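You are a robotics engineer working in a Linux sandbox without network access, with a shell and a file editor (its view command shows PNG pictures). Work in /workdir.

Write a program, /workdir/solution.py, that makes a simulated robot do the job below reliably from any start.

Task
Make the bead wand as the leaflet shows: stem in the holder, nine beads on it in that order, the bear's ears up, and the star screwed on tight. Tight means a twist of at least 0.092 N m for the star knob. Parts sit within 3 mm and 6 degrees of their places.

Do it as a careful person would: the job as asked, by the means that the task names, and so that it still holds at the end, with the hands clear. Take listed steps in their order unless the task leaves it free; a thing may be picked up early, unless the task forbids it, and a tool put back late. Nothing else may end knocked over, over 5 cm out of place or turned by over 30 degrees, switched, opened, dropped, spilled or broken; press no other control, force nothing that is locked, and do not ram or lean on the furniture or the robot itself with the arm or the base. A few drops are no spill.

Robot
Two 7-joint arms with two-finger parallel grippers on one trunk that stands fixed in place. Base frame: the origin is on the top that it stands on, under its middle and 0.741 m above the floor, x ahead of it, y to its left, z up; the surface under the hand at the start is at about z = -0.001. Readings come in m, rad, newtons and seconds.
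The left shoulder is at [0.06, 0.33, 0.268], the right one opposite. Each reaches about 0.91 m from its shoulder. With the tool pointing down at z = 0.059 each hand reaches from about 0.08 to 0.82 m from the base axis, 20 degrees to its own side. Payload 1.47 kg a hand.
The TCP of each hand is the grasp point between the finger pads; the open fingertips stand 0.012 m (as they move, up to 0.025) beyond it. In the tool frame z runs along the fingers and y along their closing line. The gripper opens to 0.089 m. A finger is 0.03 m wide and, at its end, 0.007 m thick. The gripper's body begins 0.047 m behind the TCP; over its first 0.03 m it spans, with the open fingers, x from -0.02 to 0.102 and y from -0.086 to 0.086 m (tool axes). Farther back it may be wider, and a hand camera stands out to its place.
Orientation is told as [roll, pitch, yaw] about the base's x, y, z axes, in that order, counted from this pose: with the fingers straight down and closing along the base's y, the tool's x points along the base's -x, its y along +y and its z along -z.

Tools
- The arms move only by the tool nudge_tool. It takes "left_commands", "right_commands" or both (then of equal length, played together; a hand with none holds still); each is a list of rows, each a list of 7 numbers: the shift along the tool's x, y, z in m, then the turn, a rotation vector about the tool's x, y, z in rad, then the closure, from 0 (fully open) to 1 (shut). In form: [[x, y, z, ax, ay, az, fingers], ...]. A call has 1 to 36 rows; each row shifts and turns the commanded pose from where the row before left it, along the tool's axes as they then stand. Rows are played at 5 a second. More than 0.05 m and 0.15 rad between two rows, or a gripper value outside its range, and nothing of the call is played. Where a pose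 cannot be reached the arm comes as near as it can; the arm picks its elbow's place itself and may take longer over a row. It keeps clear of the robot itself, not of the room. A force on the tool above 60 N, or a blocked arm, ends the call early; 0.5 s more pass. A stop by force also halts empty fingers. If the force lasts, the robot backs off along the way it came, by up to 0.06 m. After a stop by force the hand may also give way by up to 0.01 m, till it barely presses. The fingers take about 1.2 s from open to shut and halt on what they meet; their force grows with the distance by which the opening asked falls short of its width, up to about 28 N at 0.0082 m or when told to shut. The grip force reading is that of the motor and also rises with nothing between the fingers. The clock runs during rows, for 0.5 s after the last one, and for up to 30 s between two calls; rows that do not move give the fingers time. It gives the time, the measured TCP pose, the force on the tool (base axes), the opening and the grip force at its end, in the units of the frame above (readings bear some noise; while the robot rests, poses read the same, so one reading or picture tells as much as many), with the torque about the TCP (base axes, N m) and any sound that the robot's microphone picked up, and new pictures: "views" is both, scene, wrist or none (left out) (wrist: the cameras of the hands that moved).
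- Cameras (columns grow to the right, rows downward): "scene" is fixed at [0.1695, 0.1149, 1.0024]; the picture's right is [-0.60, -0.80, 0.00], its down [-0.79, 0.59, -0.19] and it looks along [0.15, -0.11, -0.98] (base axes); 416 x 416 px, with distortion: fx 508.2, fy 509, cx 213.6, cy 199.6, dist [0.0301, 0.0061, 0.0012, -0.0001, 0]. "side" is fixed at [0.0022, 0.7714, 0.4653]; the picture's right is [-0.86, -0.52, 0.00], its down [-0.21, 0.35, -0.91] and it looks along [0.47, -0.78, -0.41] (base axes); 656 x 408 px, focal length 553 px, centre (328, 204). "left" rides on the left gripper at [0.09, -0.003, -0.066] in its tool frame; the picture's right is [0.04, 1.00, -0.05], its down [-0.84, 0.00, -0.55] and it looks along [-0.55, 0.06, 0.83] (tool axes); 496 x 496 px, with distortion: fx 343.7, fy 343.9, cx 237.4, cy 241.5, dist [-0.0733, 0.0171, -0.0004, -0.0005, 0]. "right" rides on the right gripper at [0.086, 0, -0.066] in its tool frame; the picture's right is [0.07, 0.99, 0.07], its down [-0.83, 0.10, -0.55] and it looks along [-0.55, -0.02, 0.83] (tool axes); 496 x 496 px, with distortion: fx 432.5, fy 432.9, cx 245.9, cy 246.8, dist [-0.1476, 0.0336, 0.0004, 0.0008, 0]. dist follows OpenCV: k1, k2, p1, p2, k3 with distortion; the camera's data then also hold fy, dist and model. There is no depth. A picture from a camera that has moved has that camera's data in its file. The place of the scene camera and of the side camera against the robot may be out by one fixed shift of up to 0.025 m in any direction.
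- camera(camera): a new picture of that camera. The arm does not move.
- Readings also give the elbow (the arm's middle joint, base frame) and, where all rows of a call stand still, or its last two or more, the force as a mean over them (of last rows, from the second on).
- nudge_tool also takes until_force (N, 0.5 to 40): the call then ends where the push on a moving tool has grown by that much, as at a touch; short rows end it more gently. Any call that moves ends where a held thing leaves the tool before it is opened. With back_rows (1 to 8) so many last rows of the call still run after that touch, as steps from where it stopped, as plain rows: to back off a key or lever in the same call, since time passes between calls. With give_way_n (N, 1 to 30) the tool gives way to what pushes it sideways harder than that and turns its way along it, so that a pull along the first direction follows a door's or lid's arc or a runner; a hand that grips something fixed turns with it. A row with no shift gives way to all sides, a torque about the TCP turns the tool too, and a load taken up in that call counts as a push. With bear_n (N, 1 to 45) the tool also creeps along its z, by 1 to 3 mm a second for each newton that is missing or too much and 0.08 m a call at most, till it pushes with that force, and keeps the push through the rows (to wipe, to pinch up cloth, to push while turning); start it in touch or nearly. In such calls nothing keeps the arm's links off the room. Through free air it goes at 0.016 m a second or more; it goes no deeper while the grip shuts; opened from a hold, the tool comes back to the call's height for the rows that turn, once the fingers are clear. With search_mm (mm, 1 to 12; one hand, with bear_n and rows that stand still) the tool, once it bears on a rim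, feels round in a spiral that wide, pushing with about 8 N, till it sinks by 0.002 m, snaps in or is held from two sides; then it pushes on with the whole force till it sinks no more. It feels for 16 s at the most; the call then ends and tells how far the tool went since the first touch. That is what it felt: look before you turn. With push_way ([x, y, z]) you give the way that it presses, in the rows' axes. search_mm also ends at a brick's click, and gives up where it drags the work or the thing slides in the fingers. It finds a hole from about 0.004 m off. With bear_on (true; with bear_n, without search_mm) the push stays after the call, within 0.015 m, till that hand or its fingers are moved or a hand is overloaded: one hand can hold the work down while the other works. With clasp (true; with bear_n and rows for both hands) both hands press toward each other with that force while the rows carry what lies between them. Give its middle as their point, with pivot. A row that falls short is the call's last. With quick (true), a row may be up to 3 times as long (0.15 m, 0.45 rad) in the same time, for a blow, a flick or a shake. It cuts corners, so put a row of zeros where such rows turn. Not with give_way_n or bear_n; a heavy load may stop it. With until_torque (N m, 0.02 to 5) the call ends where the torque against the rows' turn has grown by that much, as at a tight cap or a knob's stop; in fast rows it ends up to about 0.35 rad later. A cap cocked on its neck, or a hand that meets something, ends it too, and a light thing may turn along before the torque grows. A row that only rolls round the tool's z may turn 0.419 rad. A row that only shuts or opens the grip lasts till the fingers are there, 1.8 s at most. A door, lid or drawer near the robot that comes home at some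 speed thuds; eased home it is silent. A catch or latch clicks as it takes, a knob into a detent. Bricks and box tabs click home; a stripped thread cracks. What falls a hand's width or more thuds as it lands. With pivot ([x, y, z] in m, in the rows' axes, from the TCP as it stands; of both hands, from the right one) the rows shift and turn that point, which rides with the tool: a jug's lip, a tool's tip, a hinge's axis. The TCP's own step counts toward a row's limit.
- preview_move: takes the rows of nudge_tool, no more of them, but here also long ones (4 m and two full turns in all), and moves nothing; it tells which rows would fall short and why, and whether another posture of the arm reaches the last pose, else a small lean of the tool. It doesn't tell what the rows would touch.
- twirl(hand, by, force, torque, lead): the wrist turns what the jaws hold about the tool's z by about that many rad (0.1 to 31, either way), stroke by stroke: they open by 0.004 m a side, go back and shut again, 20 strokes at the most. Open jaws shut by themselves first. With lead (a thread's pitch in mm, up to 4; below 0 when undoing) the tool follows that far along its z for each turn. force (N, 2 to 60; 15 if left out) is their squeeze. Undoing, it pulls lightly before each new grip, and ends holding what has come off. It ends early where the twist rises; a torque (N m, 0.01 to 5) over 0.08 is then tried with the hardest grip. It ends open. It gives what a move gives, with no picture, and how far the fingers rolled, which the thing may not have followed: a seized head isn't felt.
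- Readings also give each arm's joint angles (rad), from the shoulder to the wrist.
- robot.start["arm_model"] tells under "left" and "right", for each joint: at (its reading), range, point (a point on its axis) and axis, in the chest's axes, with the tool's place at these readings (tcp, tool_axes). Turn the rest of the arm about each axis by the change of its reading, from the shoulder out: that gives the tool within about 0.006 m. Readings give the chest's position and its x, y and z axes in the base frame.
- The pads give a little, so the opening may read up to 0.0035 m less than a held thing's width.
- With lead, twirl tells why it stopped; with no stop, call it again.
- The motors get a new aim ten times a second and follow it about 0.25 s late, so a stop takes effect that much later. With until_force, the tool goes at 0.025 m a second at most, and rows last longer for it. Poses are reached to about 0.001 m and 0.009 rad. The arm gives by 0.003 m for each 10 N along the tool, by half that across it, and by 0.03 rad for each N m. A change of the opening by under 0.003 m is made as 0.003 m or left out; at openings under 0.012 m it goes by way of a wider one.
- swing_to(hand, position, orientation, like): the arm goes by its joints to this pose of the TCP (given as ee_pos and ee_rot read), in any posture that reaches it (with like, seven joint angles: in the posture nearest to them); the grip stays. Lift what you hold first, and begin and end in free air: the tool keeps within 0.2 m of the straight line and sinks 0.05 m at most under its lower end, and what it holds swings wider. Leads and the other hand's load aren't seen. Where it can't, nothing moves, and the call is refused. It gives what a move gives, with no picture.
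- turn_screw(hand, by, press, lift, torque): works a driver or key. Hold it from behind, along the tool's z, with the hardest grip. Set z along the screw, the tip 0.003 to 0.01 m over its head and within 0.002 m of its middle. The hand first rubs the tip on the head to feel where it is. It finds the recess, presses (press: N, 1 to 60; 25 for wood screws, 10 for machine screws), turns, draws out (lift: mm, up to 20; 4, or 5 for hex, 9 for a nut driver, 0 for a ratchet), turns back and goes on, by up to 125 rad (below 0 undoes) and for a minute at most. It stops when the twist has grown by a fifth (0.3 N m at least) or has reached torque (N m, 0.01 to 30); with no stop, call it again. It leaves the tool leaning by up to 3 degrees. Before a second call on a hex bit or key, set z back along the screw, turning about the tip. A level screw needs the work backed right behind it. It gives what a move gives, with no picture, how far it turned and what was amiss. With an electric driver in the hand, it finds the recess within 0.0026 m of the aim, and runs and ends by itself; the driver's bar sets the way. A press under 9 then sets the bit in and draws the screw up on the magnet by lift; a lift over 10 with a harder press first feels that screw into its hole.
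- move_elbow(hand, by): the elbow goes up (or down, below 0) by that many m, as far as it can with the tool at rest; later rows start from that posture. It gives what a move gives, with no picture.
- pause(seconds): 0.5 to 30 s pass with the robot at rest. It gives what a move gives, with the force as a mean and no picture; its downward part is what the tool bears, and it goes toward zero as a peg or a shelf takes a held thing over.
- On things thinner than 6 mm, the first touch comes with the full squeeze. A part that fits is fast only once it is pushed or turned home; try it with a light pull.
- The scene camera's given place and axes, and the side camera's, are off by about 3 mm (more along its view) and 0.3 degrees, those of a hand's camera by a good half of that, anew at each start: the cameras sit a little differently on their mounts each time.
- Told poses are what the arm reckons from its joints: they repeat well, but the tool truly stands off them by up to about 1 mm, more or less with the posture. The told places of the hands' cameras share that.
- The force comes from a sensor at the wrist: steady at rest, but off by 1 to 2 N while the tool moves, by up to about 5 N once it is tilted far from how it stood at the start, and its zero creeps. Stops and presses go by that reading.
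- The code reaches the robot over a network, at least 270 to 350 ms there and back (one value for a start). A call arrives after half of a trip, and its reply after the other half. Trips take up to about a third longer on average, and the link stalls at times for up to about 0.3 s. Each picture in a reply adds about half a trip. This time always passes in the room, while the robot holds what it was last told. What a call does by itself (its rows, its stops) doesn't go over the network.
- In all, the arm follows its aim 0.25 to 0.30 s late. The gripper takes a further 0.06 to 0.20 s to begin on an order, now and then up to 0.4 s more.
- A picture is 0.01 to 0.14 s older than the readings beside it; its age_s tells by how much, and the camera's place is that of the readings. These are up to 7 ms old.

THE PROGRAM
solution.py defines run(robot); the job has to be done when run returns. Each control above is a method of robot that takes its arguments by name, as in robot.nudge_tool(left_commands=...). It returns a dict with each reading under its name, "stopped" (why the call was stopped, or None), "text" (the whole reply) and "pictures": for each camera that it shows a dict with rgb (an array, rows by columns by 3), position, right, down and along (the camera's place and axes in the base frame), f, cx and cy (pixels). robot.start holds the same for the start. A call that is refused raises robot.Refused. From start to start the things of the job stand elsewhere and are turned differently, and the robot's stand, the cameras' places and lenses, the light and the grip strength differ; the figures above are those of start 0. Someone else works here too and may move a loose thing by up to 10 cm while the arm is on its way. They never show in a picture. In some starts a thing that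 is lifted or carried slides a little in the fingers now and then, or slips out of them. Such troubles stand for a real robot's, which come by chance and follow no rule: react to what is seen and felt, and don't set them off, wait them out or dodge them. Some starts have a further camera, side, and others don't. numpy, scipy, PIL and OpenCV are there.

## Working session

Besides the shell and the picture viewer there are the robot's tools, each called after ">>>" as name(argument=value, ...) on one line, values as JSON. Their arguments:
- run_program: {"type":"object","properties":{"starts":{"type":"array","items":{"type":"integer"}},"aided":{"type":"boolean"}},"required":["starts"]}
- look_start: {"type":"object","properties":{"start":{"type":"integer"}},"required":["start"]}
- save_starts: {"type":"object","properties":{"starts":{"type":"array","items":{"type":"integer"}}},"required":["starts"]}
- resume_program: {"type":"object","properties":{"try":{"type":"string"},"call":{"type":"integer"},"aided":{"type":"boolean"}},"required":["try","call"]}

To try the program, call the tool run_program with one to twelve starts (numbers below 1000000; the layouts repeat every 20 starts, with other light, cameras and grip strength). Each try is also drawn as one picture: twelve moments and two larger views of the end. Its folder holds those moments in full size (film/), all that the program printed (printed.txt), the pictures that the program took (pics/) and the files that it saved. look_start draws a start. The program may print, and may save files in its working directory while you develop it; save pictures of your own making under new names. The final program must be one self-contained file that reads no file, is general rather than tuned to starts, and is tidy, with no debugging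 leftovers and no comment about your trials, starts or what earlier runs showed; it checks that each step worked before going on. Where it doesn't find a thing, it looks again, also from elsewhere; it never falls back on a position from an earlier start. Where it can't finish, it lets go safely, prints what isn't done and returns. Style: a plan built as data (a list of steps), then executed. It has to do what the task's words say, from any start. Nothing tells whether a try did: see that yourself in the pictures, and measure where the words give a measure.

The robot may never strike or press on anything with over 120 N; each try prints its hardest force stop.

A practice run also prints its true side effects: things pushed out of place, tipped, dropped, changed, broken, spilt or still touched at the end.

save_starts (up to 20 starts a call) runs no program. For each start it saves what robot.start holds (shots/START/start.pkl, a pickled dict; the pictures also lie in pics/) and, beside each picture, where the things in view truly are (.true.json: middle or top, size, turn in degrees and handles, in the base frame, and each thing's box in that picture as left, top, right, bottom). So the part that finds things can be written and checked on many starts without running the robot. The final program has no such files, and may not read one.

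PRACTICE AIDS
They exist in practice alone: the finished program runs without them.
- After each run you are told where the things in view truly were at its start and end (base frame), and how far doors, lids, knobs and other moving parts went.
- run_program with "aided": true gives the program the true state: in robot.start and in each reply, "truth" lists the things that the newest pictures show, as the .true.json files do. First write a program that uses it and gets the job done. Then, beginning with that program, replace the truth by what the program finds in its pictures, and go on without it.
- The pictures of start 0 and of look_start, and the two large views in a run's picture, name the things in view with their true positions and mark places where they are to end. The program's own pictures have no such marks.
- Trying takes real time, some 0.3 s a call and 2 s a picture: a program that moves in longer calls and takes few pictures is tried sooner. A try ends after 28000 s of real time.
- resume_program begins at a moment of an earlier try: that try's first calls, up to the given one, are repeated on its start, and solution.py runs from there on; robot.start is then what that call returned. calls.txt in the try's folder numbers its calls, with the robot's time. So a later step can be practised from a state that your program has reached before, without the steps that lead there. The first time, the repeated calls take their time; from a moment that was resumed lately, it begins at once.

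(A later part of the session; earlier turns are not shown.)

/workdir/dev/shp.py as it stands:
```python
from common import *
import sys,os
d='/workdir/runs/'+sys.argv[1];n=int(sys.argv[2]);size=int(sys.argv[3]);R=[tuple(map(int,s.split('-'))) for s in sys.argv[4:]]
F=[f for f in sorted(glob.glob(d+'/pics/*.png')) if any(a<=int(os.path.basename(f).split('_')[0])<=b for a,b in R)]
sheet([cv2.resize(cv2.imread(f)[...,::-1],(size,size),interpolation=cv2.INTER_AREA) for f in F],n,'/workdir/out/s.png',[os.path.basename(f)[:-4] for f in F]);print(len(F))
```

View /workdir/out/ears049.png

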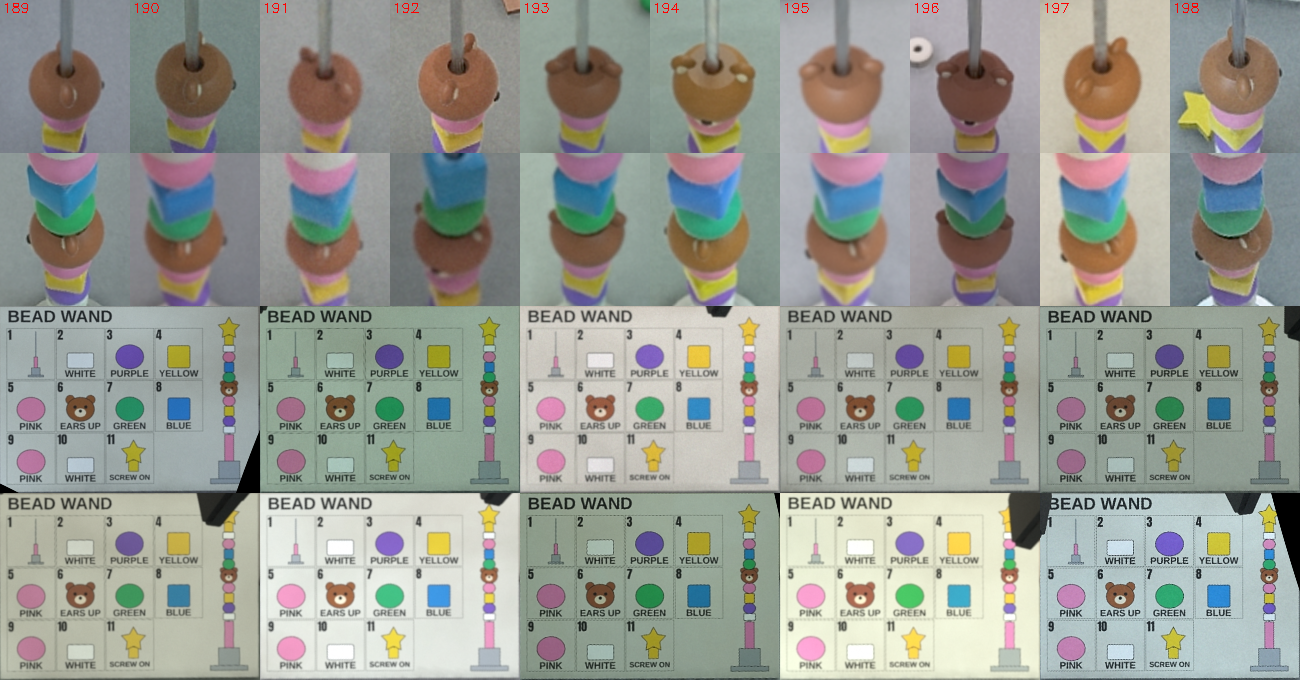

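View /workdir/runs/049_start190/film.png

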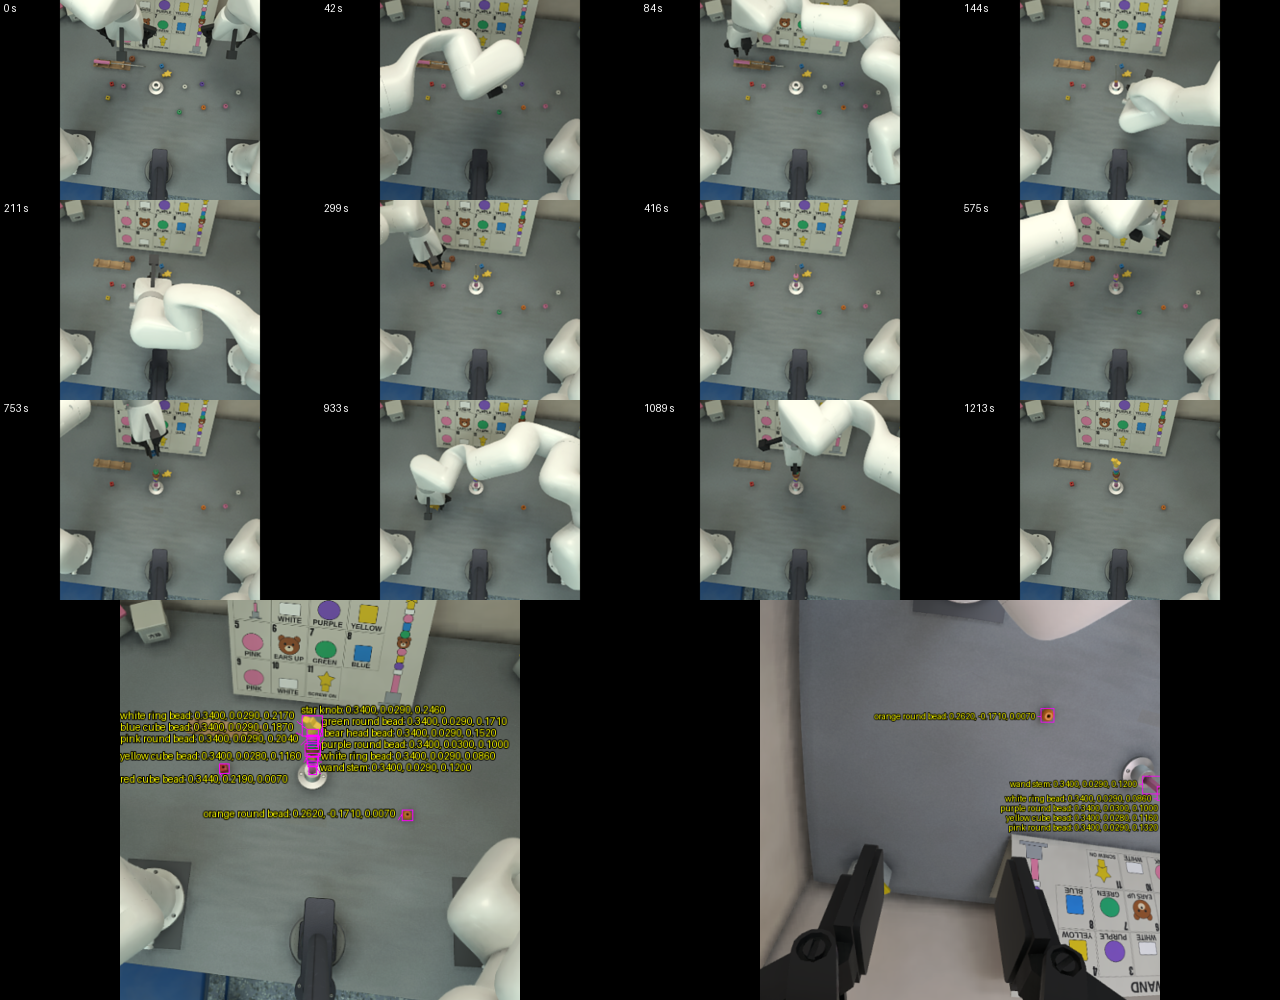

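```bash
cd /workdir; cat src/60_bench.py
```

```text
# ------------------------------------------------------------------------------------------------
# The bench. Its axes: x away from the robot and y to the left, from the foot of the holder.
# ------------------------------------------------------------------------------------------------

SIGHT = unit((0, -0.15, 1))
HOLDER_TO_LEAFLET = 0.16
BACK_WALL = 0.37
SIDE_WALL = -0.585
REST_SPOT = (0.07, 0.2)
SURVEY = [(0.04, 0.0), (-0.1, 0.0), (-0.02, 0.26), (-0.2, 0.08), (-0.14, -0.22), (0.06, -0.3)]
WIDER_SURVEY = [(0.08, 0.12), (0.08, -0.12), (0.12, 0.36), (-0.14, 0.4), (-0.25, -0.1), (-0.1, -0.42), (0.2, -0.38)]


class Bench:
    """What is known of the things on the bench, and the looks by which it is learnt."""

    def __init__(self, body):
        self.body, self.room = body, body.room
        self.first_pictures = body.robot.start["pictures"]
        self.mounts = {hand: body.arms[hand].tool.inverse() @ Picture(self.first_pictures[hand]).camera
                       for hand in HANDS}
        self.shifts = {hand: camera_shift(self.first_pictures[hand], self.mounts[hand]) for hand in HANDS}
        self.greys = {hand: [] for hand in HANDS}
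        self.scale = 1.1
        self.leaflet = self.frame = self.socket = self.rest = self.stem = None
        self.tips = []

    def shoot(self, hand):
        """A picture from a hand, with the robot's own parts marked as hidden."""
        body, opening = self.body, self.body.opening(hand)
        data = body.robot.camera(camera=hand)["pictures"][hand]
        if opening > FULL_OPENING - 0.001:
            self.greys[hand].append(unit(Picture(data).grey))
            if self.shifts[hand][0] < 0.8:
                self.shifts[hand] = camera_shift(data, self.mounts[hand])
        shift = self.shifts[hand][1]
        picture = Picture(data, shift, np.median(self.greys[hand], 0) if self.greys[hand] else None)
        picture.tool = picture.camera @ Pose(-shift, np.eye(3)) @ self.mounts[hand].inverse()
        for part in finger_parts(opening):
            picture.hide(picture.tool.out(part), 1)
        knuckles = hand_balls(opening)[-6:]
        picture.hide_balls(np.column_stack([picture.tool.out(knuckles[:, :3]), 0.8 * knuckles[:, 3]]))
        other = OTHER[hand]
        picture.hide_balls(np.hstack(body.shape(other, body.posture(other), body.opening(other)))[0])
        return picture

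    def look(self, target, distance, directions, hands=HANDS):
        """Takes a picture of a place from one of these directions, the earlier ones preferred."""
        ways = []
        for rank, toward in enumerate(directions):
            line = chain(target + 0.03 * toward, target + distance * toward, 0.012, 12)[None]
            if self.room.gap(line, [*self.room.large.values(), *self.room.trunk, *self.room.columns])[0] < 0:
                continue
            for hand, yaw in itertools.product(hands, bearings(12)):
                mount = self.mounts[hand]
                axes = turn_onto(attitude(yaw) @ mount.R @ SIGHT, -toward) @ attitude(yaw)
                ways.append(Way(hand, [pose_with(mount.out(SIGHT * distance), target, axes)], FULL_OPENING,
                                rank / len(directions) + 2 * (1 + axes[2, 2])))
        return self.shoot(self.body.begin(ways, "a place to look from").hand)

    def overlook(self, target, distance=0.36, hands=HANDS):
        directions = [UP, *(slanted(angle, slant) for slant in (0.25, 0.5) for angle in bearings(6))]
        return self.look(target, distance, directions, hands)

    def look_twice(self, target, distance, angle):
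        """Two pictures of a place, from about this bearing and from the opposite one."""
        return [self.look(target, distance, [slanted(side + off, 0.45) for off in (0, -0.4, 0.4, -0.8, 0.8)])
                for side in (angle, angle + np.pi)]

    def look_round(self, target):
        """Slanted pictures of a place from one side after the other, as far as the hands can get there."""
        for side in self.body.chance.uniform(0, 2 * np.pi) + bearings(5):
            with contextlib.suppress(Trouble):
                yield self.look(target, 0.19, [slanted(side + off, slant)
                                               for slant in (0.8, 0.65) for off in (0, -0.3, 0.3)])

    def place_bench(self, foot, yaw, doubt=0.0):
        self.frame = Pose(foot, turn(UP * yaw))
        self.room.table = foot[2]
        ahead, left, _ = self.frame.R.T
        self.room.large["back wall"] = Solid(np.array([-ahead]), self.frame.out([EX * BACK_WALL]))
        self.room.large["side wall"] = Solid(np.array([left]), self.frame.out([EY * (SIDE_WALL + doubt)]))
        self.room.large["tubs"] = box(self.frame, (BACK_WALL - 0.14, -1, -1), (1, 1, 0.075))
        self.room.large["leaflet"] = leaflet_solid(self.leaflet, foot[2])
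        self.body.choose_rests()

    def place_leaflet(self, stand):
        self.leaflet = stand
        self.place_bench(np.r_[stand[:2], -0.005] - HOLDER_TO_LEAFLET * heading(stand[2]), stand[2], 0.04)

    def read_leaflet(self):
        """The kinds of the nine beads, from the lowest up."""
        marks, stand = max((find_leaflet(Picture(data), -0.005) for data in self.first_pictures.values()),
                           key=lambda found: found[0])
        if marks >= 6:
            self.place_leaflet(stand)
        votes = [[] for _ in BEAD_PANELS]
        for aside, slant in ((0, 0.8), (0.3, 0.7), (-0.3, 0.7), (0.5, 0.9), (-0.5, 0.9), (0, 0.5)):
            if self.leaflet is None:
                target, yaw = heading(aside) * 0.55 + UP * 0.2, aside
            else:
                target, yaw = on_leaflet(self.leaflet, BEAD_PANELS.mean(0), self.room.table), self.leaflet[2] - aside
            picture = self.look(target, 0.42, [slanted(yaw + np.pi + off, slant) for off in (0, -0.3, 0.3)])
            marks, stand = find_leaflet(picture, -0.005)
            if marks < 6:
                continue
            self.place_leaflet(stand)
            for seen, panel in zip(votes, BEAD_PANELS):
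                seen += filter(None, [read_panel(picture, stand, panel, self.room.table)])
            order = [max(seen, key=seen.count, default=None) for seen in votes]
            if all(seen.count(kind) > max(1, len(seen) / 2) for seen, kind in zip(votes, order)):
                return order
        raise Trouble("the leaflet can't be read")

    def find_holder(self):
        """Measures the socket, and from it the table's height and the kit's scale."""
        for aside in (0, 1, -1):
            near = self.frame.out((-0.03 * abs(aside), 0.1 * aside, 0))
            sure, foot, scale = spot_holder(self.masked(self.overlook(near, 0.32)), near, 0.09)
            if sure < 0.35:
                continue
            pictures = self.look_twice(foot + UP * 0.03, 0.2, np.pi / 2 + 0.6 * aside)
            mouth, corners, scale, found = fit_holder(pictures, foot, scale)
            if found > 0.45:
                self.socket, self.scale = Pose(mouth, turn(UP * corners)), scale
                self.place_bench(mouth - UP * HOLDER_HEIGHT * scale,
                                 self.leaflet[2] + wrap(corners - self.leaflet[2], np.pi / 3))
                self.room.small["holder"] = Post(mouth, BOSS_RADIUS * scale)
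                self.room.small["flange"] = Post(self.frame.p + UP * FLANGE_HEIGHT * scale, FLANGE_RADIUS * scale)
                return
        raise Trouble("the holder isn't to be seen")

    def find_stem(self):
        """The stem where it lies, on its rest or on the table."""
        for spot in [REST_SPOT, *SURVEY, *WIDER_SURVEY]:
            try:
                self.stem = None
                seen = spot_stem(self.masked(self.overlook(self.frame.out((*spot, 0)))), self.room.table)
                if seen is None:
                    continue
                pictures = self.look_twice(seen[0].out(UP * 0.04), 0.2, bearing(seen[0].R[:, 0]))
            except Trouble:
                continue
            stem, found = fit_stem(pictures, *seen, self.scale, 0.02)
            stem = toward_collar(pictures, stem, self.scale)
            if stem and found > 0.6:
                on_rest = stem.p[2] - self.room.table > 0.7 * REST_HEIGHT * self.scale
                stem.p[2] = self.room.table + self.scale * (REST_HEIGHT if on_rest else 0.87 * HANDLE_RADIUS)
                self.stem = stem
                if on_rest and not self.rest:
                    self.place_rest(stem)
                for picture in pictures:
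                    self.take_in(picture)
                return Thing("stem", stem, seen[1])
        raise Trouble("the stem isn't to be seen")

    def place_rest(self, frame):
        """Notes the stem's rest, and forgets the pieces of it that were taken for beads."""
        self.rest = frame
        self.room.small.update({part: box(frame, *np.multiply(part, self.scale)) for part in REST})
        for thing in self.things:
            if self.room.small[REST[0]].distance(level(thing.place) + UP * self.room.table) < 0.005:
                del self.room.small[thing]

    def masked(self, picture):
        """Hides what could be taken for a bead: the leaflet, the holder, the stem and its rest."""
        spots = list(itertools.product(np.linspace(-0.52, 0.52, 9), np.linspace(0, LEAFLET_HEIGHT + 0.02, 9)))
        picture.hide(on_leaflet(self.leaflet, spots, self.room.table))
        if self.socket:
            top = STEM_LENGTH if self.tips else HOLDER_HEIGHT
            picture.hide(self.frame.out(self.scale * lathe((BOSS_RADIUS, 0), (BOSS_RADIUS, top / 2),
                                                           (BOSS_RADIUS, top))), 1)
        if self.stem:
            picture.hide(self.stem.out(self.scale * HANDLE), 2)
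        for corners in REST if self.rest else ():
            part = self.scale * np.array(list(itertools.product(*zip(*corners))))
            part[:, 1] = np.maximum(part[:, 1], -REST_HEIGHT * self.scale)
            picture.vivid &= ~(picture.cover(self.rest.out(part), 2).astype(bool) & picture.tinted(30, 28))
        return picture

    def on_table(self, place):
        """Whether a part can lie at this place: not far off, not behind the arms, and not inside anything large."""
        return (place[0] > min(-0.02, 0.25 * abs(place[1]) - 0.09) and norm(place - self.frame.p) < 0.56
                and min(body.distance(place) for body in self.room.things(self.room.small)) > 0)

    def take_in(self, picture):
        """Brings the list of things up to date from a picture, and gives those that it shows."""
        seen = [thing for thing in spot_things(self.masked(picture), self.room.table, self.scale)
                if self.on_table(thing.place)]
        for thing in self.things:
            rim = ring(thing.place, UP, 1.3 * thing.shape.reach * self.scale, 8)
            in_view = picture.clear(picture.project(rim)).all() and unit(picture.camera.p - thing.place)[2] > 0.75
            if in_view or any(norm(thing.place - other.place) < 0.012 for other in seen):
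                self.room.small.pop(thing)
        for thing in seen:
            self.add(thing)
        return seen

    @property
    def things(self):
        return [thing for thing in self.room.small if isinstance(thing, Thing)]

    def add(self, thing):
        upper_half = min(thing.place[2] - self.room.table, thing.shape.top * self.scale)
        self.room.small[thing] = Post(thing.place + UP * upper_half, thing.shape.reach * self.scale)
        return thing

    def survey(self, spots=SURVEY):
        for spot in spots:
            try:
                self.take_in(self.overlook(self.frame.out((*spot, 0))))
            except Trouble:
                continue

    @staticmethod
    def nearest(things, kind, place):
        return min((thing for thing in things if thing.kind == kind), key=lambda thing: norm(thing.place - place),
                   default=None)

    def find(self, kind, near=None):
        """Looks for a thing of this kind: where one was last seen, round there, then all over the bench."""
        places = [self.frame.out((*spot, 0)) for spot in (*SURVEY, *WIDER_SURVEY)]
        for _ in range(30):
            known = self.nearest(self.things, kind, self.frame.p if near is None else near)
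            try:
                if known:
                    del self.room.small[known]
                    places.insert(0, known.place)
                    thing = self.examine(kind, known.place)
                    if thing:
                        return thing
                elif places:
                    self.take_in(self.overlook(places.pop(0)))
            except Trouble:
                continue
        raise Trouble(f"no {kind} part is to be seen")

    def examine(self, kind, near):
        """Looks closely at a thing of this kind near a place, to tell just how it lies; None if there is none."""
        table, scale, pictures = self.room.table, self.scale, [self.overlook(near, 0.21)]
        rough = self.nearest(self.take_in(pictures[0]), kind, near)
        if rough is None or norm(level(rough.place - near)) > 0.04:
            return None
        del self.room.small[rough]
        standing, found = fit_thing(pictures[0], rough, table, scale, stances(rough.shape))
        stands = found > 0.5 and (rough.shape is STAR
                                  or hole_contrast(pictures[0], standing.frame, rough.shape, scale) > HOLE_CONTRAST)
        if rough.shape is STAR or (stands and rough.shape is not BEAR):
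            return self.add(standing) if stands else None
        for picture in self.look_round(rough.place):
            pictures.append(picture)
            thing = standing if stands else fit_fallen(pictures, standing if found > 0.7 else rough, table, scale)
            if thing and thing.shape is BEAR:
                thing = ears_up(pictures, thing, scale)
            if thing and len(pictures) > 2:
                return self.add(thing)
        return None

    def confirm(self, picture, thing):
        """The thing as this picture shows it, if it still lies as it did."""
        stance = (thing.frame.R, (thing.place[2] - self.room.table) / self.scale)
        seen, found = fit_thing(picture, thing, self.room.table, self.scale, [stance])
        turned = thing.shape in (CUBE, STAR) and seen.frame.R[:, 0] @ thing.frame.R[:, 0] < 0.98
        if found < 0.55 or norm(seen.place - thing.place) > 0.006 or turned:
            raise Trouble(f"the {thing.kind} part is no longer where it was")
        sight, moved = unit(picture.camera.p - thing.place), seen.place - thing.place
        place = seen.place - level(sight) * (level(sight) @ moved)  # a flat view tells little along itself
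        return thing.at(Pose(place, (seen if thing.shape in (CUBE, STAR) else thing).frame.R))

    def measure_tip(self, pictures):
        """The rod's tip as two pictures from one hand show it, or else as it was seen before."""
        sights = [(picture.camera.p, spot_tip(picture, self.tip)) for picture in pictures]
        sights = [sight for sight in sights if sight[1] is not None]
        agree = False
        if len(sights) > 1:
            point, miss = meet(*zip(*sights))
            agree = miss < 0.0005 and abs(point[2] - self.tip[2]) < (0.007 if len(self.tips) < 3 else 0.003)
            self.tips += [point] * int(agree)
        places = [origin + ray * (self.tip[2] - origin[2]) / ray[2] for origin, ray in sights]
        if agree:
            return places[-1]
        return next((place for place in places if norm(place - self.tip) < 0.002), self.tip)

    @property
    def tip(self):
        return np.median(self.tips, 0)

    @property
    def whole_wand(self):
        return Post(self.socket.p + UP * (STEM_LENGTH - SOCKET_DEPTH) * self.scale, BEAR.reach * self.scale)

    def look_at_wand(self, target, slant=0.7):
        return self.look(target, 0.2, [slanted(angle, slant) for angle in self.body.chance.permutation(bearings(8))])

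    @property
    def stem_foot(self):
        return self.socket.shifted(-UP * SOCKET_DEPTH * self.scale)

    def stem_stands(self):
        """Whether the stem stands in the holder, right down."""
        foot = self.stem_foot
        self.room.small["rod"] = Post(foot.p + UP * (STEM_LENGTH + SOCKET_DEPTH) * self.scale, 0.008)
        picture = self.look_at_wand(foot.p + UP * 0.05)
        if not shows_colour(picture, "pink", foot.p + UP * 0.04 * self.scale, HANDLE_RADIUS):
            del self.room.small["rod"]
            return False
        place, found = fit_outlines([(picture, picture.tint(48), [COLLAR * self.scale])], lambda p: Pose(p, foot.R),
                                    foot.p, [0.001, 0.001, 0.01], (10, 6, 3, 2), bleed=1)
        return found > 0.5 and norm(place - foot.p) < 0.006

    def note_stem(self):
        self.tips = [self.stem_foot.p + UP * STEM_LENGTH * self.scale]
        self.room.small["rod"] = Post(self.tip, 0.005)
        self.room.small["stack"] = Post(self.stem_foot.p + UP * SHOULDER * self.scale, HANDLE_RADIUS * self.scale)

    @property
    def stack(self):
        return self.room.small["stack"]

    def bead_sits(self, kind):
        """Whether a bead of this kind now lies on top of the stack."""
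        middle = self.stack.top + UP * SHAPES[kind].foot * self.scale
        return shows_colour(self.look_at_wand(middle, 0.5), kind, middle, SHAPES[kind].half_width * self.scale)

    def note_bead(self, kind):
        self.room.small["stack"] = Post(self.stack.top + UP * 2 * SHAPES[kind].foot * self.scale,
                                        max(self.stack.radius, SHAPES[kind].reach * self.scale))

    def star_on_rod(self):
        """The star as it sits on the rod; None if it isn't there."""
        middle = self.tip + UP * (STAR_CENTRE - 0.005) * self.scale
        self.room.small["star"] = Post(middle + UP * STAR_RADIUS * self.scale, STAR_RADIUS * self.scale)
        star, found = fit_thing(self.overlook(middle, 0.19), Thing("star", Pose(middle, np.eye(3)), HUES["yellow"]),
                                middle[2], self.scale, [(turn(UP * angle), 0.0) for angle in bearings(12)[:6]])
        if found < 0.5 or norm(star.place - middle) > 0.005:
            del self.room.small["star"]
            return None
        return star
```

```bash
cd /workdir; sed -n 1,330p src/50_parts.py
```

```text
# ------------------------------------------------------------------------------------------------
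# The kit. Its sizes are those of a kit whose stem is 0.2 m long; the true scale is measured.
# ------------------------------------------------------------------------------------------------

STEM_LENGTH = 0.2
HANDLE_LENGTH = 0.0615
HANDLE_RADIUS = 0.00693
SHOULDER = 0.0653
HOLDER_HEIGHT = 0.0315
SOCKET_DEPTH = 0.0245
FLANGE_HEIGHT = 0.005
FLANGE_RADIUS = 0.0275
BOSS_RADIUS = 0.015
SOCKET_RADIUS = 0.0084
HUB_RADIUS = 0.0064
STAR_CENTRE = 0.024
STAR_RADIUS = 0.0166
STAR_THICKNESS = 0.010
EAR_SPAN = 0.0107
EAR_HEIGHT = 0.0092
HOLE_CONTRAST = 0.4      # by how much a bead's hole is darker than the face round it, at least
UPSIDE_DOWN = Pose(np.zeros(3), np.diag([1.0, -1.0, -1.0]))


def hexagon(radius):
    return heading(np.arange(6) * np.pi / 3) * radius


def lathe(*profile):
    """Points on a round body with the given (radius, height) pairs."""
    return np.vstack([ring(UP * height, UP, radius, 32) for radius, height in profile])


def ball(radius):
    heights = np.linspace(-0.8, 0.8, 11)
    return lathe(*zip(radius * np.sqrt(1 - heights ** 2), radius * heights))


def star_parts():
    """The hub and the five points, about the star's middle; its faces look along y."""
    parts = [lathe((HUB_RADIUS, -STAR_CENTRE), (HUB_RADIUS, -0.011))]
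    for point in np.pi / 2 + np.arange(5) * 2 * np.pi / 5:
        directions = heading(point + np.array([0, -1, -0.04, 0.04, 1]) * np.pi / 5)[:, :2]
        corners = directions * np.array([0, 0.51, 0.95, 0.95, 0.51])[:, None]
        parts.append(slab(corners * STAR_RADIUS, -STAR_THICKNESS / 2, STAR_THICKNESS / 2)[:, [0, 2, 1]])
    return parts


@dataclass(frozen=True, eq=False)
class Shape:
    """Convex parts about the middle, the half width that is gripped, and the reach down, up and all round."""
    parts: list
    half_width: float
    foot: float
    top: float
    reach: float


ROUND = Shape([ball(0.009)], 0.009, 0.0072, 0.0072, 0.009)
BEAR = Shape([ball(0.012)], 0.012, 0.0096, 0.0096, 0.0125)
RING = Shape([lathe((0.0078, -0.0048), (0.0085, -0.004), (0.0085, 0.004), (0.0078, 0.0048))],
             0.0085, 0.0048, 0.0048, 0.0095)
CUBE = Shape([np.vstack([np.array(signs) * (0.0064 + 0.0008 * np.eye(3))
                         for signs in itertools.product((-1, 1), repeat=3)])], 0.0072, 0.0072, 0.0072, 0.0105)
STAR = Shape(star_parts(), STAR_THICKNESS / 2, STAR_CENTRE, STAR_RADIUS, 0.024)
HANDLE = np.vstack([hexagon(0.0058), slab(hexagon(HANDLE_RADIUS)[:, :2], 0.001, HANDLE_LENGTH)])
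COLLAR = lathe((0.0053, HANDLE_LENGTH), (0.0053, SHOULDER))
REST_HEIGHT = 0.0166
REST = [((-0.015, -0.03, 0.0), (0.015, -0.012, 0.134)), ((-0.015, -0.03, 0.011), (0.015, -0.002, 0.019)),
        ((-0.015, -0.03, 0.053), (0.015, -0.002, 0.061)), ((-0.015, -0.03, 0.111), (0.015, 0.003, 0.12))]
SHAPES = {"white": RING, "brown": BEAR, "red": CUBE, "yellow": CUBE, "blue": CUBE,
          "orange": ROUND, "green": ROUND, "purple": ROUND, "pink": ROUND, "star": STAR}


@dataclass(eq=False)
class Thing:
    """A bead, known by its colour, or the star, or the stem; its z runs up the finished wand."""
    kind: str
    frame: Pose
    hue: float

    @property
    def shape(self):
        return SHAPES[self.kind]

    @property
    def place(self):
        return self.frame.p

    @property
    def axis(self):
        return self.frame.R[:, 2]

    @property
    def upright(self):
        return self.axis[2] > 0.95

    def at(self, frame):
        return Thing(self.kind, frame, self.hue)


def blobs(mask, least):
    """The connected patches of a mask with their holes filled, each as an array of pixels."""
    labels, _ = ndimage.label(ndimage.binary_fill_holes(ndimage.binary_opening(mask)))
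    for index, (rows, columns) in enumerate(ndimage.find_objects(labels), 1):
        pixels = np.argwhere(labels[rows, columns] == index)[:, ::-1] + (columns.start, rows.start)
        if len(pixels) >= least:
            yield pixels


def hue_of(picture, pixels):
    """The prevailing hue of the vivid ones among these pixels."""
    columns, rows = np.clip(np.round(pixels).astype(int), 0, picture.size - 1).T
    weight = picture.vivid[rows, columns] * picture.saturation[rows, columns]
    return np.degrees(np.angle(weight @ np.exp(1j * np.radians(picture.hue[rows, columns])))) % 360


HUE_BANDS = {"pink": (292, 356), "red": (344, 378), "orange": (5, 37), "yellow": (32, 68),
             "green": (110, 180), "blue": (184, 232), "purple": (234, 290)}


def warm_colour(hue, saturation):
    """Tells apart the four colours whose bands overlap."""
    hue = wrap(hue, 360)
    if (saturation - 0.56) / 0.1 + (hue + 10) / 8 < 0:
        return "pink"
    return "red" if hue < 15 else "orange" if hue < 35.5 else "yellow"


def coloured_blobs(picture, least):
    for colour, (low, high) in HUE_BANDS.items():
        for pixels in blobs(picture.tinted((low + high) / 2, (high - low) / 2), least):
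            yield colour, pixels


# ------------------------------------------------------------------------------------------------
# The leaflet. Places on it count in widths, to the right and up from the middle of its lower edge.
# ------------------------------------------------------------------------------------------------

LEAFLET_SLOPE = np.radians(60)
LEAFLET_HEIGHT = 0.72
PANELS = np.array([(-0.381 + 0.1897 * (i % 4), 0.526 - 0.2035 * (i // 4)) for i in range(12)])
BEAD_PANELS = PANELS[1:10]
LEAFLET_MARKS = [("yellow", (0.013, 0.146)), ("yellow", (0.383, 0.628)), ("pink", (0.383, 0.17))]


def on_leaflet(stand, spots, table):
    """Where spots on the leaflet lie; stand is its x, y, the bearing that it is read along, and its width."""
    x, y, yaw, width = np.moveaxis(np.asarray(stand, float), -1, 0)
    spots, ahead = np.asarray(spots, float), heading(yaw)
    upward = ahead * np.cos(LEAFLET_SLOPE) + UP * np.sin(LEAFLET_SLOPE)
    origin = np.stack([x, y, np.full_like(x, table + 0.003)], -1)
    return origin + width[..., None] * (spots[..., :1] * np.cross(ahead, UP) + spots[..., 1:] * upward)


def find_leaflet(picture, table):
    """How many of the leaflet's drawings the picture shows, and how the leaflet stands."""
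    seen = [(colour, pixels.mean(0), np.sqrt(len(pixels))) for colour, pixels in coloured_blobs(picture, 90)
            if picture.inside(pixels, 1).all()]
    if len(seen) < 4:
        return 0, None
    colours, middles, sizes = (np.array(column) for column in zip(*seen))
    spots = np.vstack([BEAD_PANELS, [spot for _, spot in LEAFLET_MARKS]])
    allowed = np.array([colours != ""] * 9 + [colours == colour for colour, _ in LEAFLET_MARKS])

    def misses(stands):
        points = on_leaflet(stands[:, None], spots, table)
        widths = stands[:, 3, None, None] / np.maximum(picture.pixel_size(points), 1e-5)[..., None]
        apart = norm(picture.project(points)[:, :, None] - middles) / widths
        return np.where(allowed & (sizes / widths > 0.04) & (sizes / widths < 0.14), apart, 1.0)

    stands = []
    for yaw, width, spot in itertools.product(np.arange(-0.6, 0.61, 0.05), np.arange(0.37, 0.48, 0.025), BEAD_PANELS):
        offset = on_leaflet((0, 0, yaw, width), spot, table)
        stands += [(*(at - offset)[:2], yaw, width) for at in picture.on_plane(middles, offset)]
    stands = np.array([stand for stand in stands if 0.25 < stand[0] < 0.75 and abs(stand[1]) < 0.45])
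    if not len(stands):
        return 0, None
    stand = stands[np.argmax(np.maximum(0, 1 - (misses(stands).min(2) / 0.05) ** 2).sum(1))]
    for bound in (0.05, 0.025):
        apart = misses(stand[None])[0]
        used = apart.min(1) < bound
        if used.sum() < 4:
            return 0, None
        goals = middles[apart.argmin(1)[used]]
        stand = optimize.least_squares(lambda s: (picture.project(on_leaflet(s, spots[used], table)) - goals).ravel(),
                                       stand, loss="soft_l1").x
    return int((misses(stand[None])[0].min(1) < 0.025).sum()), stand


def read_panel(picture, stand, panel, table):
    """The kind of bead that a panel shows, or None where the picture doesn't tell."""
    def pixels(offsets):
        return picture.project(on_leaflet(stand, panel + np.array(list(offsets)), table))

    def grid(xs, ys):
        return pixels(itertools.product(xs, ys))

    if not picture.clear(grid((-0.07, 0, 0.07), (-0.05, 0, 0.05))).all():
        return None
    middle = grid(np.linspace(-0.033, 0.033, 9), np.linspace(-0.033, 0.003, 7))
    paper = np.median(sample(picture.colour, grid((-0.072, 0.072), np.linspace(-0.03, 0.03, 9))), 0)
    inks = cv2.cvtColor(np.float32([sample(picture.colour, middle) / paper]), cv2.COLOR_RGB2HSV)[0]
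    coloured = inks[:, 1] > 0.22
    if coloured.mean() < 0.1:
        return "white" if np.median(inks[:, 2]) > 1.04 else None
    if coloured.mean() < 0.35:
        return None
    hue = np.degrees(np.angle(np.exp(1j * np.radians(inks[coloured, 0])).sum()))
    corners = sample(picture.colour, grid((-0.037, 0.037), (-0.037, 0.037))) / paper
    sides = sample(picture.colour, grid((-0.049, 0.049), (-0.005, 0.005))) / paper
    square = np.ptp(corners, axis=1).mean() > np.ptp(sides, axis=1).mean()
    muzzle = np.mean(inks[:, 1] < 0.6 * np.percentile(inks[:, 1], 85)) > 0.15
    shape = BEAR if muzzle else CUBE if square else ROUND
    return min(HUES, key=lambda kind: abs(wrap(HUES[kind] - hue, 360)) + 15 * (SHAPES[kind] is not shape))


def leaflet_solid(stand, table):
    corners = on_leaflet(stand, [(-0.51, 0), (0.51, 0), (0, LEAFLET_HEIGHT)], table)
    ahead = heading(stand[2])
    right, face = np.cross(ahead, UP), UP * np.cos(LEAFLET_SLOPE) - ahead * np.sin(LEAFLET_SLOPE)
    return Solid(np.array([-right, right, UP, face]), corners[[0, 1, 2, 0]] + 0.003 * face)


# ------------------------------------------------------------------------------------------------
# Finding the parts
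# ------------------------------------------------------------------------------------------------

def pale_blobs(picture, table):
    """The plain patches that are lighter than the table round them and end at a sharp edge."""
    span = int(0.035 * picture.focal[0] / (picture.camera.p[2] - table)) * 2 + 1
    light = cv2.GaussianBlur(picture.light, (0, 0), 1.0)
    around = cv2.medianBlur(np.clip(light * 100, 0, 255).astype(np.uint8), int(np.clip(span, 15, 201))) / 100
    pale = (light > 0.5) & (picture.saturation < 0.25)
    masks = [pale & (light > lighter * around + 0.02) for lighter in (1.1, 1.03)]
    for pixels in itertools.chain(*(blobs(mask, 40) for mask in masks)):
        if len(pixels) < 5000:
            rim, normals = along_edge(cv2.convexHull(pixels)[:, 0].astype(float))
            if np.percentile(sample(light, rim - 2 * normals) / sample(light, rim + 2.5 * normals), 25) > 1.12:
                yield "white", pixels


def along_edge(corners):
    """Evenly spaced points on a convex polygon, and the outward normals there."""
    side, share, normals = walk_round(corners)
    return corners[side] * (1 - share) + np.roll(corners, -1, 0)[side] * share, normals


def spot_things(picture, table, scale):
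    """The beads and the star that a picture shows whole on the table."""
    things = []
    for kind, pixels in sorted([*coloured_blobs(picture, 40), *pale_blobs(picture, table)], key=lambda b: -len(b[1])):
        ray = picture.rays(pixels.mean(0))
        if ray[2] > -0.5 or not picture.inside(pixels, 1).all() or picture.clear(pixels).mean() < 0.99:
            continue
        place = picture.on_plane(pixels.mean(0), UP * (table + 0.008))
        facing = picture.on_plane(cv2.convexHull(pixels)[:, 0], place, ray) - place
        facing = np.float32(facing @ ring(0, ray, 1, 4)[:2].T * 1000 / scale)
        width, span = 2 * np.sqrt(cv2.contourArea(facing) / np.pi), 2 * cv2.minEnclosingCircle(facing)[1]
        solid = len(pixels) / max(cv2.contourArea(cv2.convexHull(pixels)), 1)
        hue = hue_of(picture, pixels)
        if kind in ("pink", "red", "orange", "yellow"):
            kind = warm_colour(hue, np.median(picture.saturation[pixels[:, 1], pixels[:, 0]]))
        if kind in ("red", "orange") and width > 21:
            kind = "brown"
        if kind == "yellow" and span > 28.5:
            kind = "star"
        least, most = {"star": (19, 45), "brown": (21, 29), "white": (11, 22)}.get(kind, (13, 22))
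        slim, full = (1.8, 0.6) if kind == "star" else (1.55, 0.85)
        if (least < width < most and span < slim * width and solid > full
                and all(norm(level(place - other.place)) > 0.01 for other in things)):
            height = scale * (HUB_RADIUS if kind == "star" else SHAPES[kind].foot)
            things.append(Thing(kind, Pose(picture.on_plane(pixels.mean(0), UP * (table + height)), np.eye(3)), hue))
    return things


def lying(place, angle, pitch=0.0):
    """The frame of a thing whose z points along a bearing, with its x level and its y up."""
    along, across = slanted(angle, np.pi / 2 - pitch), heading(angle + np.pi / 2)
    return Pose(np.asarray(place), np.column_stack([across, np.cross(along, across), along]))


def spot_stem(picture, table):
    """The frame of the lying stem, from either end of its pink handle, and the handle's hue; or None."""
    for pixels in blobs(picture.tinted(338, 27), 150):
        if not picture.clear(pixels, 1).all() or picture.rays(pixels.mean(0))[2] > -0.5:
            continue
        points = picture.on_plane(pixels, UP * (table + REST_HEIGHT))
        middle = points.mean(0)
        _, spread, (along, _, _) = np.linalg.svd(points - middle, full_matrices=False)
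        length, width = spread[:2] * np.sqrt(12 / len(points))
        if 0.05 < length < 0.095 and 0.009 < width < 0.026:
            return lying(middle - along * length / 2, bearing(along)), hue_of(picture, pixels)
    return None


def toward_collar(pictures, stem, scale):
    """The lying stem's frame, with its z toward that end of the handle which bears the yellow collar; or None."""
    collar = scale * np.array(list(itertools.product((-0.003, 0, 0.003), (0.001, 0.004), (0.063, 0.0645))))
    frames = [stem, lying(stem.out(UP * HANDLE_LENGTH * scale), bearing(-stem.R[:, 2]))]
    yellow = np.min([sample(picture.saturation * (np.abs(picture.hue - 44) < 18),
                            picture.project([frame.out(collar) for frame in frames])).mean(1)
                     for picture in pictures], 0)
    return frames[np.argmax(yellow)] if np.ptp(yellow) > 0.1 else None


def fit_stem(pictures, stem, hue, scale, rise=0.0):
    """The frame of the lying stem, up to `rise` higher or lower than thought, and the share of edges found."""
    views = [(picture, picture.tint(hue), [HANDLE * scale]) for picture in pictures]
    values, found = fit_outlines(views, lambda values: lying(values[:3], values[3]), [*stem.p, bearing(stem.R[:, 2])],
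                                 [0.02, 0.02, rise, 0.3], (16, 12, 8, 4, 2), bleed=1)
    return lying(values[:3], values[3]), found


def slid(hold, about, values):
    """A held thing's frame after a slide along the tool's axes and a turn between the pads."""
    return hold.turned(EY * values[3], hold.out(about)).shifted(values[:3])


def fit_held_stem(picture, hold, hue, scale):
    """Where the stem is in the fingers, from its collar and the end of its handle."""
    picture.hidden[:] = 0
    shaded = copy.copy(picture)
    shaded.hidden = picture.cover((picture.tool @ hold).out(scale * lathe((0.011, 0.036), (0.016, 0.07))))
    views = [(shaded, picture.tint(hue), [HANDLE * scale]), (picture, picture.tint(48), [COLLAR * scale])]
    values, found = fit_outlines(views, lambda values: picture.tool @ slid(hold, UP * 0.04, values), np.zeros(4),
                                 [0.0003, 0.0003, 0.004, 0.1], (14, 10, 6, 3, 2), bleed=1)
    return slid(hold, UP * 0.04, values), found
```

```bash
cd /workdir/dev; python shp.py 049_start190 4 360 200-228
```

```text
12
```

View /workdir/out/s.png

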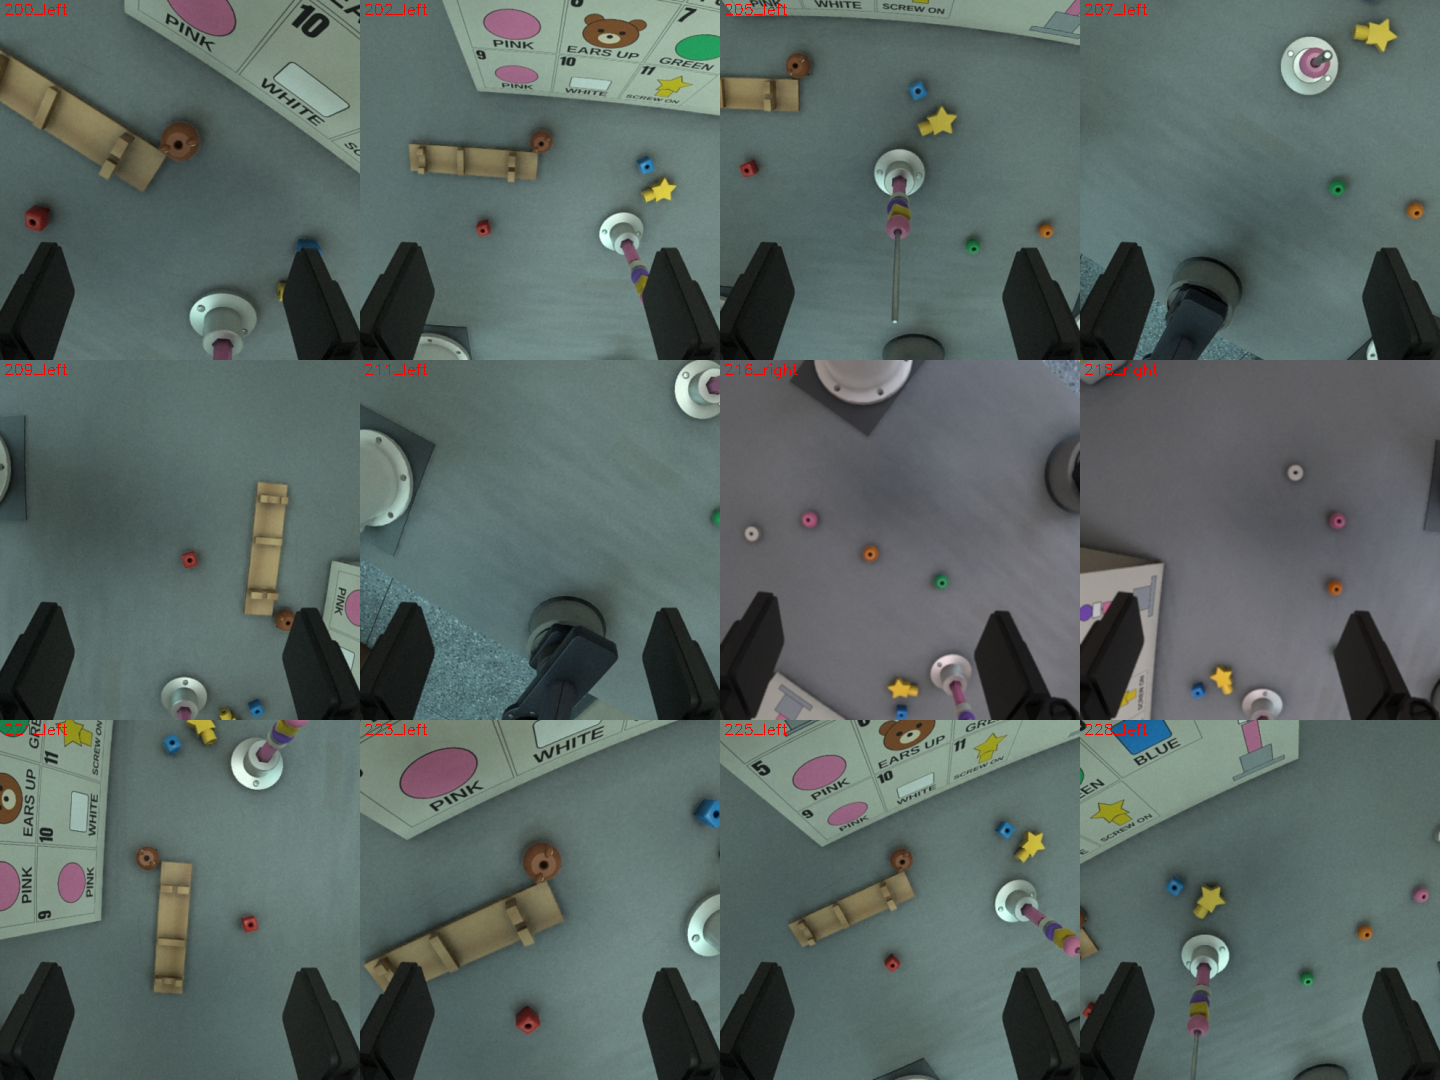

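```bash
cd /workdir; cat src/40_picture.py | sed -n 1,125p; ls dev; cat dev/shp.py; cat runs/049_start190/pics/200_left.json | head -40; ls runs/049_start190
```

```text
# ------------------------------------------------------------------------------------------------
# Pictures
# ------------------------------------------------------------------------------------------------

HUES = {"red": 2, "orange": 24, "brown": 22, "yellow": 47, "green": 147, "blue": 208, "purple": 261, "pink": 336}


class Picture:
    """A picture with its camera, its colours balanced so that the table is a grey of brightness 1."""

    def __init__(self, data, shift=0.0, grey=None):
        self.rgb = np.asarray(data["rgb"], np.float32)
        axes = turn(turn_vector(np.array([data["right"], data["down"], data["along"]], float).T))
        self.camera = Pose(np.array(data["position"], float) + axes @ np.broadcast_to(shift, 3), axes)
        self.focal = np.array([data["f"], data.get("fy", data["f"])], float)
        self.centre = np.array([data["cx"], data["cy"]], float)
        self.distortion = np.array(data.get("dist", np.zeros(5)), float)
        self.size = np.array(self.rgb.shape[1::-1])
        coarse = self.rgb[::6, ::6].reshape(-1, 3)
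        plain = coarse[(coarse.max(1) > 45) & (coarse.min(1) > 0.6 * coarse.max(1))]
        self.grey = np.median(plain if len(plain) else coarse, 0) + 1e-3
        balance = self.grey if grey is None else grey * self.grey.mean() / np.mean(grey)
        self.colour = (self.rgb / balance).astype(np.float32)
        smooth = cv2.GaussianBlur(self.colour, (0, 0), 0.8)
        self.hue, self.saturation, self.value = cv2.split(cv2.cvtColor(smooth, cv2.COLOR_RGB2HSV))
        self.light = self.colour @ np.float32([0.3, 0.59, 0.11])
        self.vivid = (self.saturation > 0.25) & (self.saturation * self.value > 0.2)
        self.hidden = np.zeros(self.light.shape, np.uint8)
        self.tool = None

    def depth(self, points):
        return self.camera.into(points)[..., 2]

    def pixel_size(self, point):
        return self.depth(point) / self.focal[0]

    def project(self, points):
        seen = self.camera.into(points)
        x, y = np.moveaxis(np.clip(seen[..., :2] / np.maximum(seen[..., 2:], 1e-3), -50, 50), -1, 0)
        k1, k2, p1, p2, k3 = self.distortion
        r2 = np.minimum(x * x + y * y, 1.6)
        gain = 1 + r2 * (k1 + r2 * (k2 + r2 * k3))
        return self.centre + self.focal * np.stack([x * gain + 2 * p1 * x * y + p2 * (r2 + 2 * x * x),
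                                                    y * gain + p1 * (r2 + 2 * y * y) + 2 * p2 * x * y], -1)

    def rays(self, pixels):
        pixels = np.asarray(pixels, float)
        flat = cv2.undistortPointsIter(((pixels - self.centre) / self.focal).reshape(-1, 1, 2), np.eye(3),
                                       self.distortion, None, None, (cv2.TERM_CRITERIA_COUNT, 12, 0))[:, 0]
        return unit(np.column_stack([flat, np.ones(len(flat))]) @ self.camera.R.T).reshape(*pixels.shape[:-1], 3)

    def on_plane(self, pixels, point, normal=UP):
        rays = self.rays(pixels)
        return self.camera.p + rays * ((point - self.camera.p) @ normal / (rays @ normal))[..., None]

    def inside(self, pixels, border=0):
        return np.all((pixels >= border) & (pixels <= self.size - 1 - border), -1)

    def tinted(self, hue, within):
        return self.vivid & (np.abs(wrap(self.hue - hue, 360)) < within)

    def tint(self, hue):
        """How strongly each pixel has this hue, whether lit or in shade."""
        pure = cv2.cvtColor(np.float32([[[hue % 360, 1, 1]]]), cv2.COLOR_HSV2RGB)[0, 0]
        chroma = self.colour - self.colour.mean(2, keepdims=True)
        along = chroma @ unit(pure - pure.mean())
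        across = np.sqrt(np.maximum((chroma ** 2).sum(2) - along ** 2, 0))
        return 2 * np.maximum(along - 0.6 * across, 0) / (self.colour.mean(2) + 0.6)

    def cover(self, points, grow=0):
        """The pixels that the hull of these points covers."""
        mask, points = np.zeros_like(self.hidden), points[self.depth(points) > 0.005]
        if len(points):
            hull = cv2.convexHull(np.round(self.project(points)).astype(np.int32))
            cv2.fillConvexPoly(mask, hull, 1)
            cv2.polylines(mask, [hull], True, 1, 1 + 2 * grow)
        return mask

    def hide(self, points, grow=0):
        """Marks the hull of these points as a part of the picture that is not to be read."""
        self.hidden |= self.cover(points, grow)

    def hide_balls(self, balls):
        for ball in balls[self.depth(balls[:, :3]) > balls[:, 3]]:
            self.hide(ring(ball[:3], unit(ball[:3] - self.camera.p), ball[3], 12))

    def clear(self, pixels, border=2):
        return self.inside(pixels, border) & (sample(self.hidden, pixels) == 0)


def sample(image, pixels):
    if image.ndim == 3:
        return np.stack([sample(image[..., i], pixels) for i in range(image.shape[2])], -1)
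    values = ndimage.map_coordinates(image, pixels.reshape(-1, 2).T[::-1], float, order=1, mode="nearest")
    return values.reshape(pixels.shape[:-1])


def walk_round(corners):
    """Even steps round a convex polygon: the side of each, how far along it, and the outward normal."""
    sides = np.roll(corners, -1, 0) - corners
    run = np.r_[0, np.cumsum(norm(sides) + 1e-6)]
    marks = np.linspace(0, run[-1], int(np.clip(run[-1] / 2, 12, 200)), endpoint=False)
    side = np.searchsorted(run, marks, "right") - 1
    return side, ((marks - run[side]) / np.diff(run)[side])[:, None], unit(sides[side][:, ::-1] * (1, -1))


def outline(picture, frame, parts):
    """Points on the outline of a thing made of convex parts, in its own axes, and the normals there."""
    spots = [picture.project(frame.out(part)).astype(np.float32) for part in parts]
    hulls = [cv2.convexHull(pixels, returnPoints=False)[:, 0] for pixels in spots]
    points, normals = [], []
    for index, (part, pixels, hull) in enumerate(zip(parts, spots, hulls)):
        side, share, outward = walk_round(pixels[hull].astype(float))
        on = part[hull[side]] * (1 - share) + part[np.roll(hull, -1)[side]] * share
        seen = picture.project(frame.out(on))
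        kept = picture.clear(seen)
        for other in set(range(len(parts))) - {index}:
            kept &= [cv2.pointPolygonTest(spots[other][hulls[other]], tuple(at), True) < -0.5 for at in seen]
        points.append(on[kept])
        normals.append(outward[kept])
    return np.vstack(points), np.vstack(normals)


def edges_near(image, pixels, normals, reach, contrast):
    """How far out along each normal the nearest strong edge lies, and a weight for it."""
cal.py
cal2.py
common.py
dg.py
e3.py
e30.py
e31.py
e32.py
e33.py
e34.py
e35.py
e36.py
ed.py
err.py
ex1.py
ex10.py
ex11.py
ex12.py
ex13.py
ex2.py
ex3.py
ex4.py
ex5.py
ex6.py
ex7.py
ex8.py
ex9.py
fb.py
final_v1.py
final_v2.py
final_v3.py
final_v4.py
final_v5.py
hb.py
hc.py
hooks.py
lg.py
lib0.py
main.py
map.py
mont.py
ov.py
r1.py
rp.py
sf.py
sh.py
sheet.py
shp.py
si.py
t10.py
t11.py
t12.py
t13.py
t14.py
t15.py
t16.py
t17.py
t18.py
t19.py
t2.py
t20.py
t21.py
t22.py
t3.py
t4.py
t5.py
t6.py
t7.py
t8.py
t9.py
t_sway.py
tv.py
vf.py
vs.py
why.py
world.py
from common import *
import sys,os
d='/workdir/runs/'+sys.argv[1];n=int(sys.argv[2]);size=int(sys.argv[3]);R=[tuple(map(int,s.split('-'))) for s in sys.argv[4:]]
F=[f for f in sorted(glob.glob(d+'/pics/*.png')) if any(a<=int(os.path.basename(f).split('_')[0])<=b for a,b in R)]
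sheet([cv2.resize(cv2.imread(f)[...,::-1],(size,size),interpolation=cv2.INTER_AREA) for f in F],n,'/workdir/out/s.png',[os.path.basename(f)[:-4] for f in F]);print(len(F))
{"position": [0.52, 0.1425, 0.2121], "right": [0.4777, -0.8707, -0.1169], "down": [-0.7971, -0.4856, 0.3588], "along": [-0.3692, -0.0783, -0.926], "f": 415.8, "cx": 251.3, "cy": 252.7, "fy": 416.3, "dist": [-0.152, 0.0216, 0.0022, 0.0002, 0], "model": "radial", "age_s": 0.022}calls.txt
film
film.png
pics
printed.txt
solution.py
```

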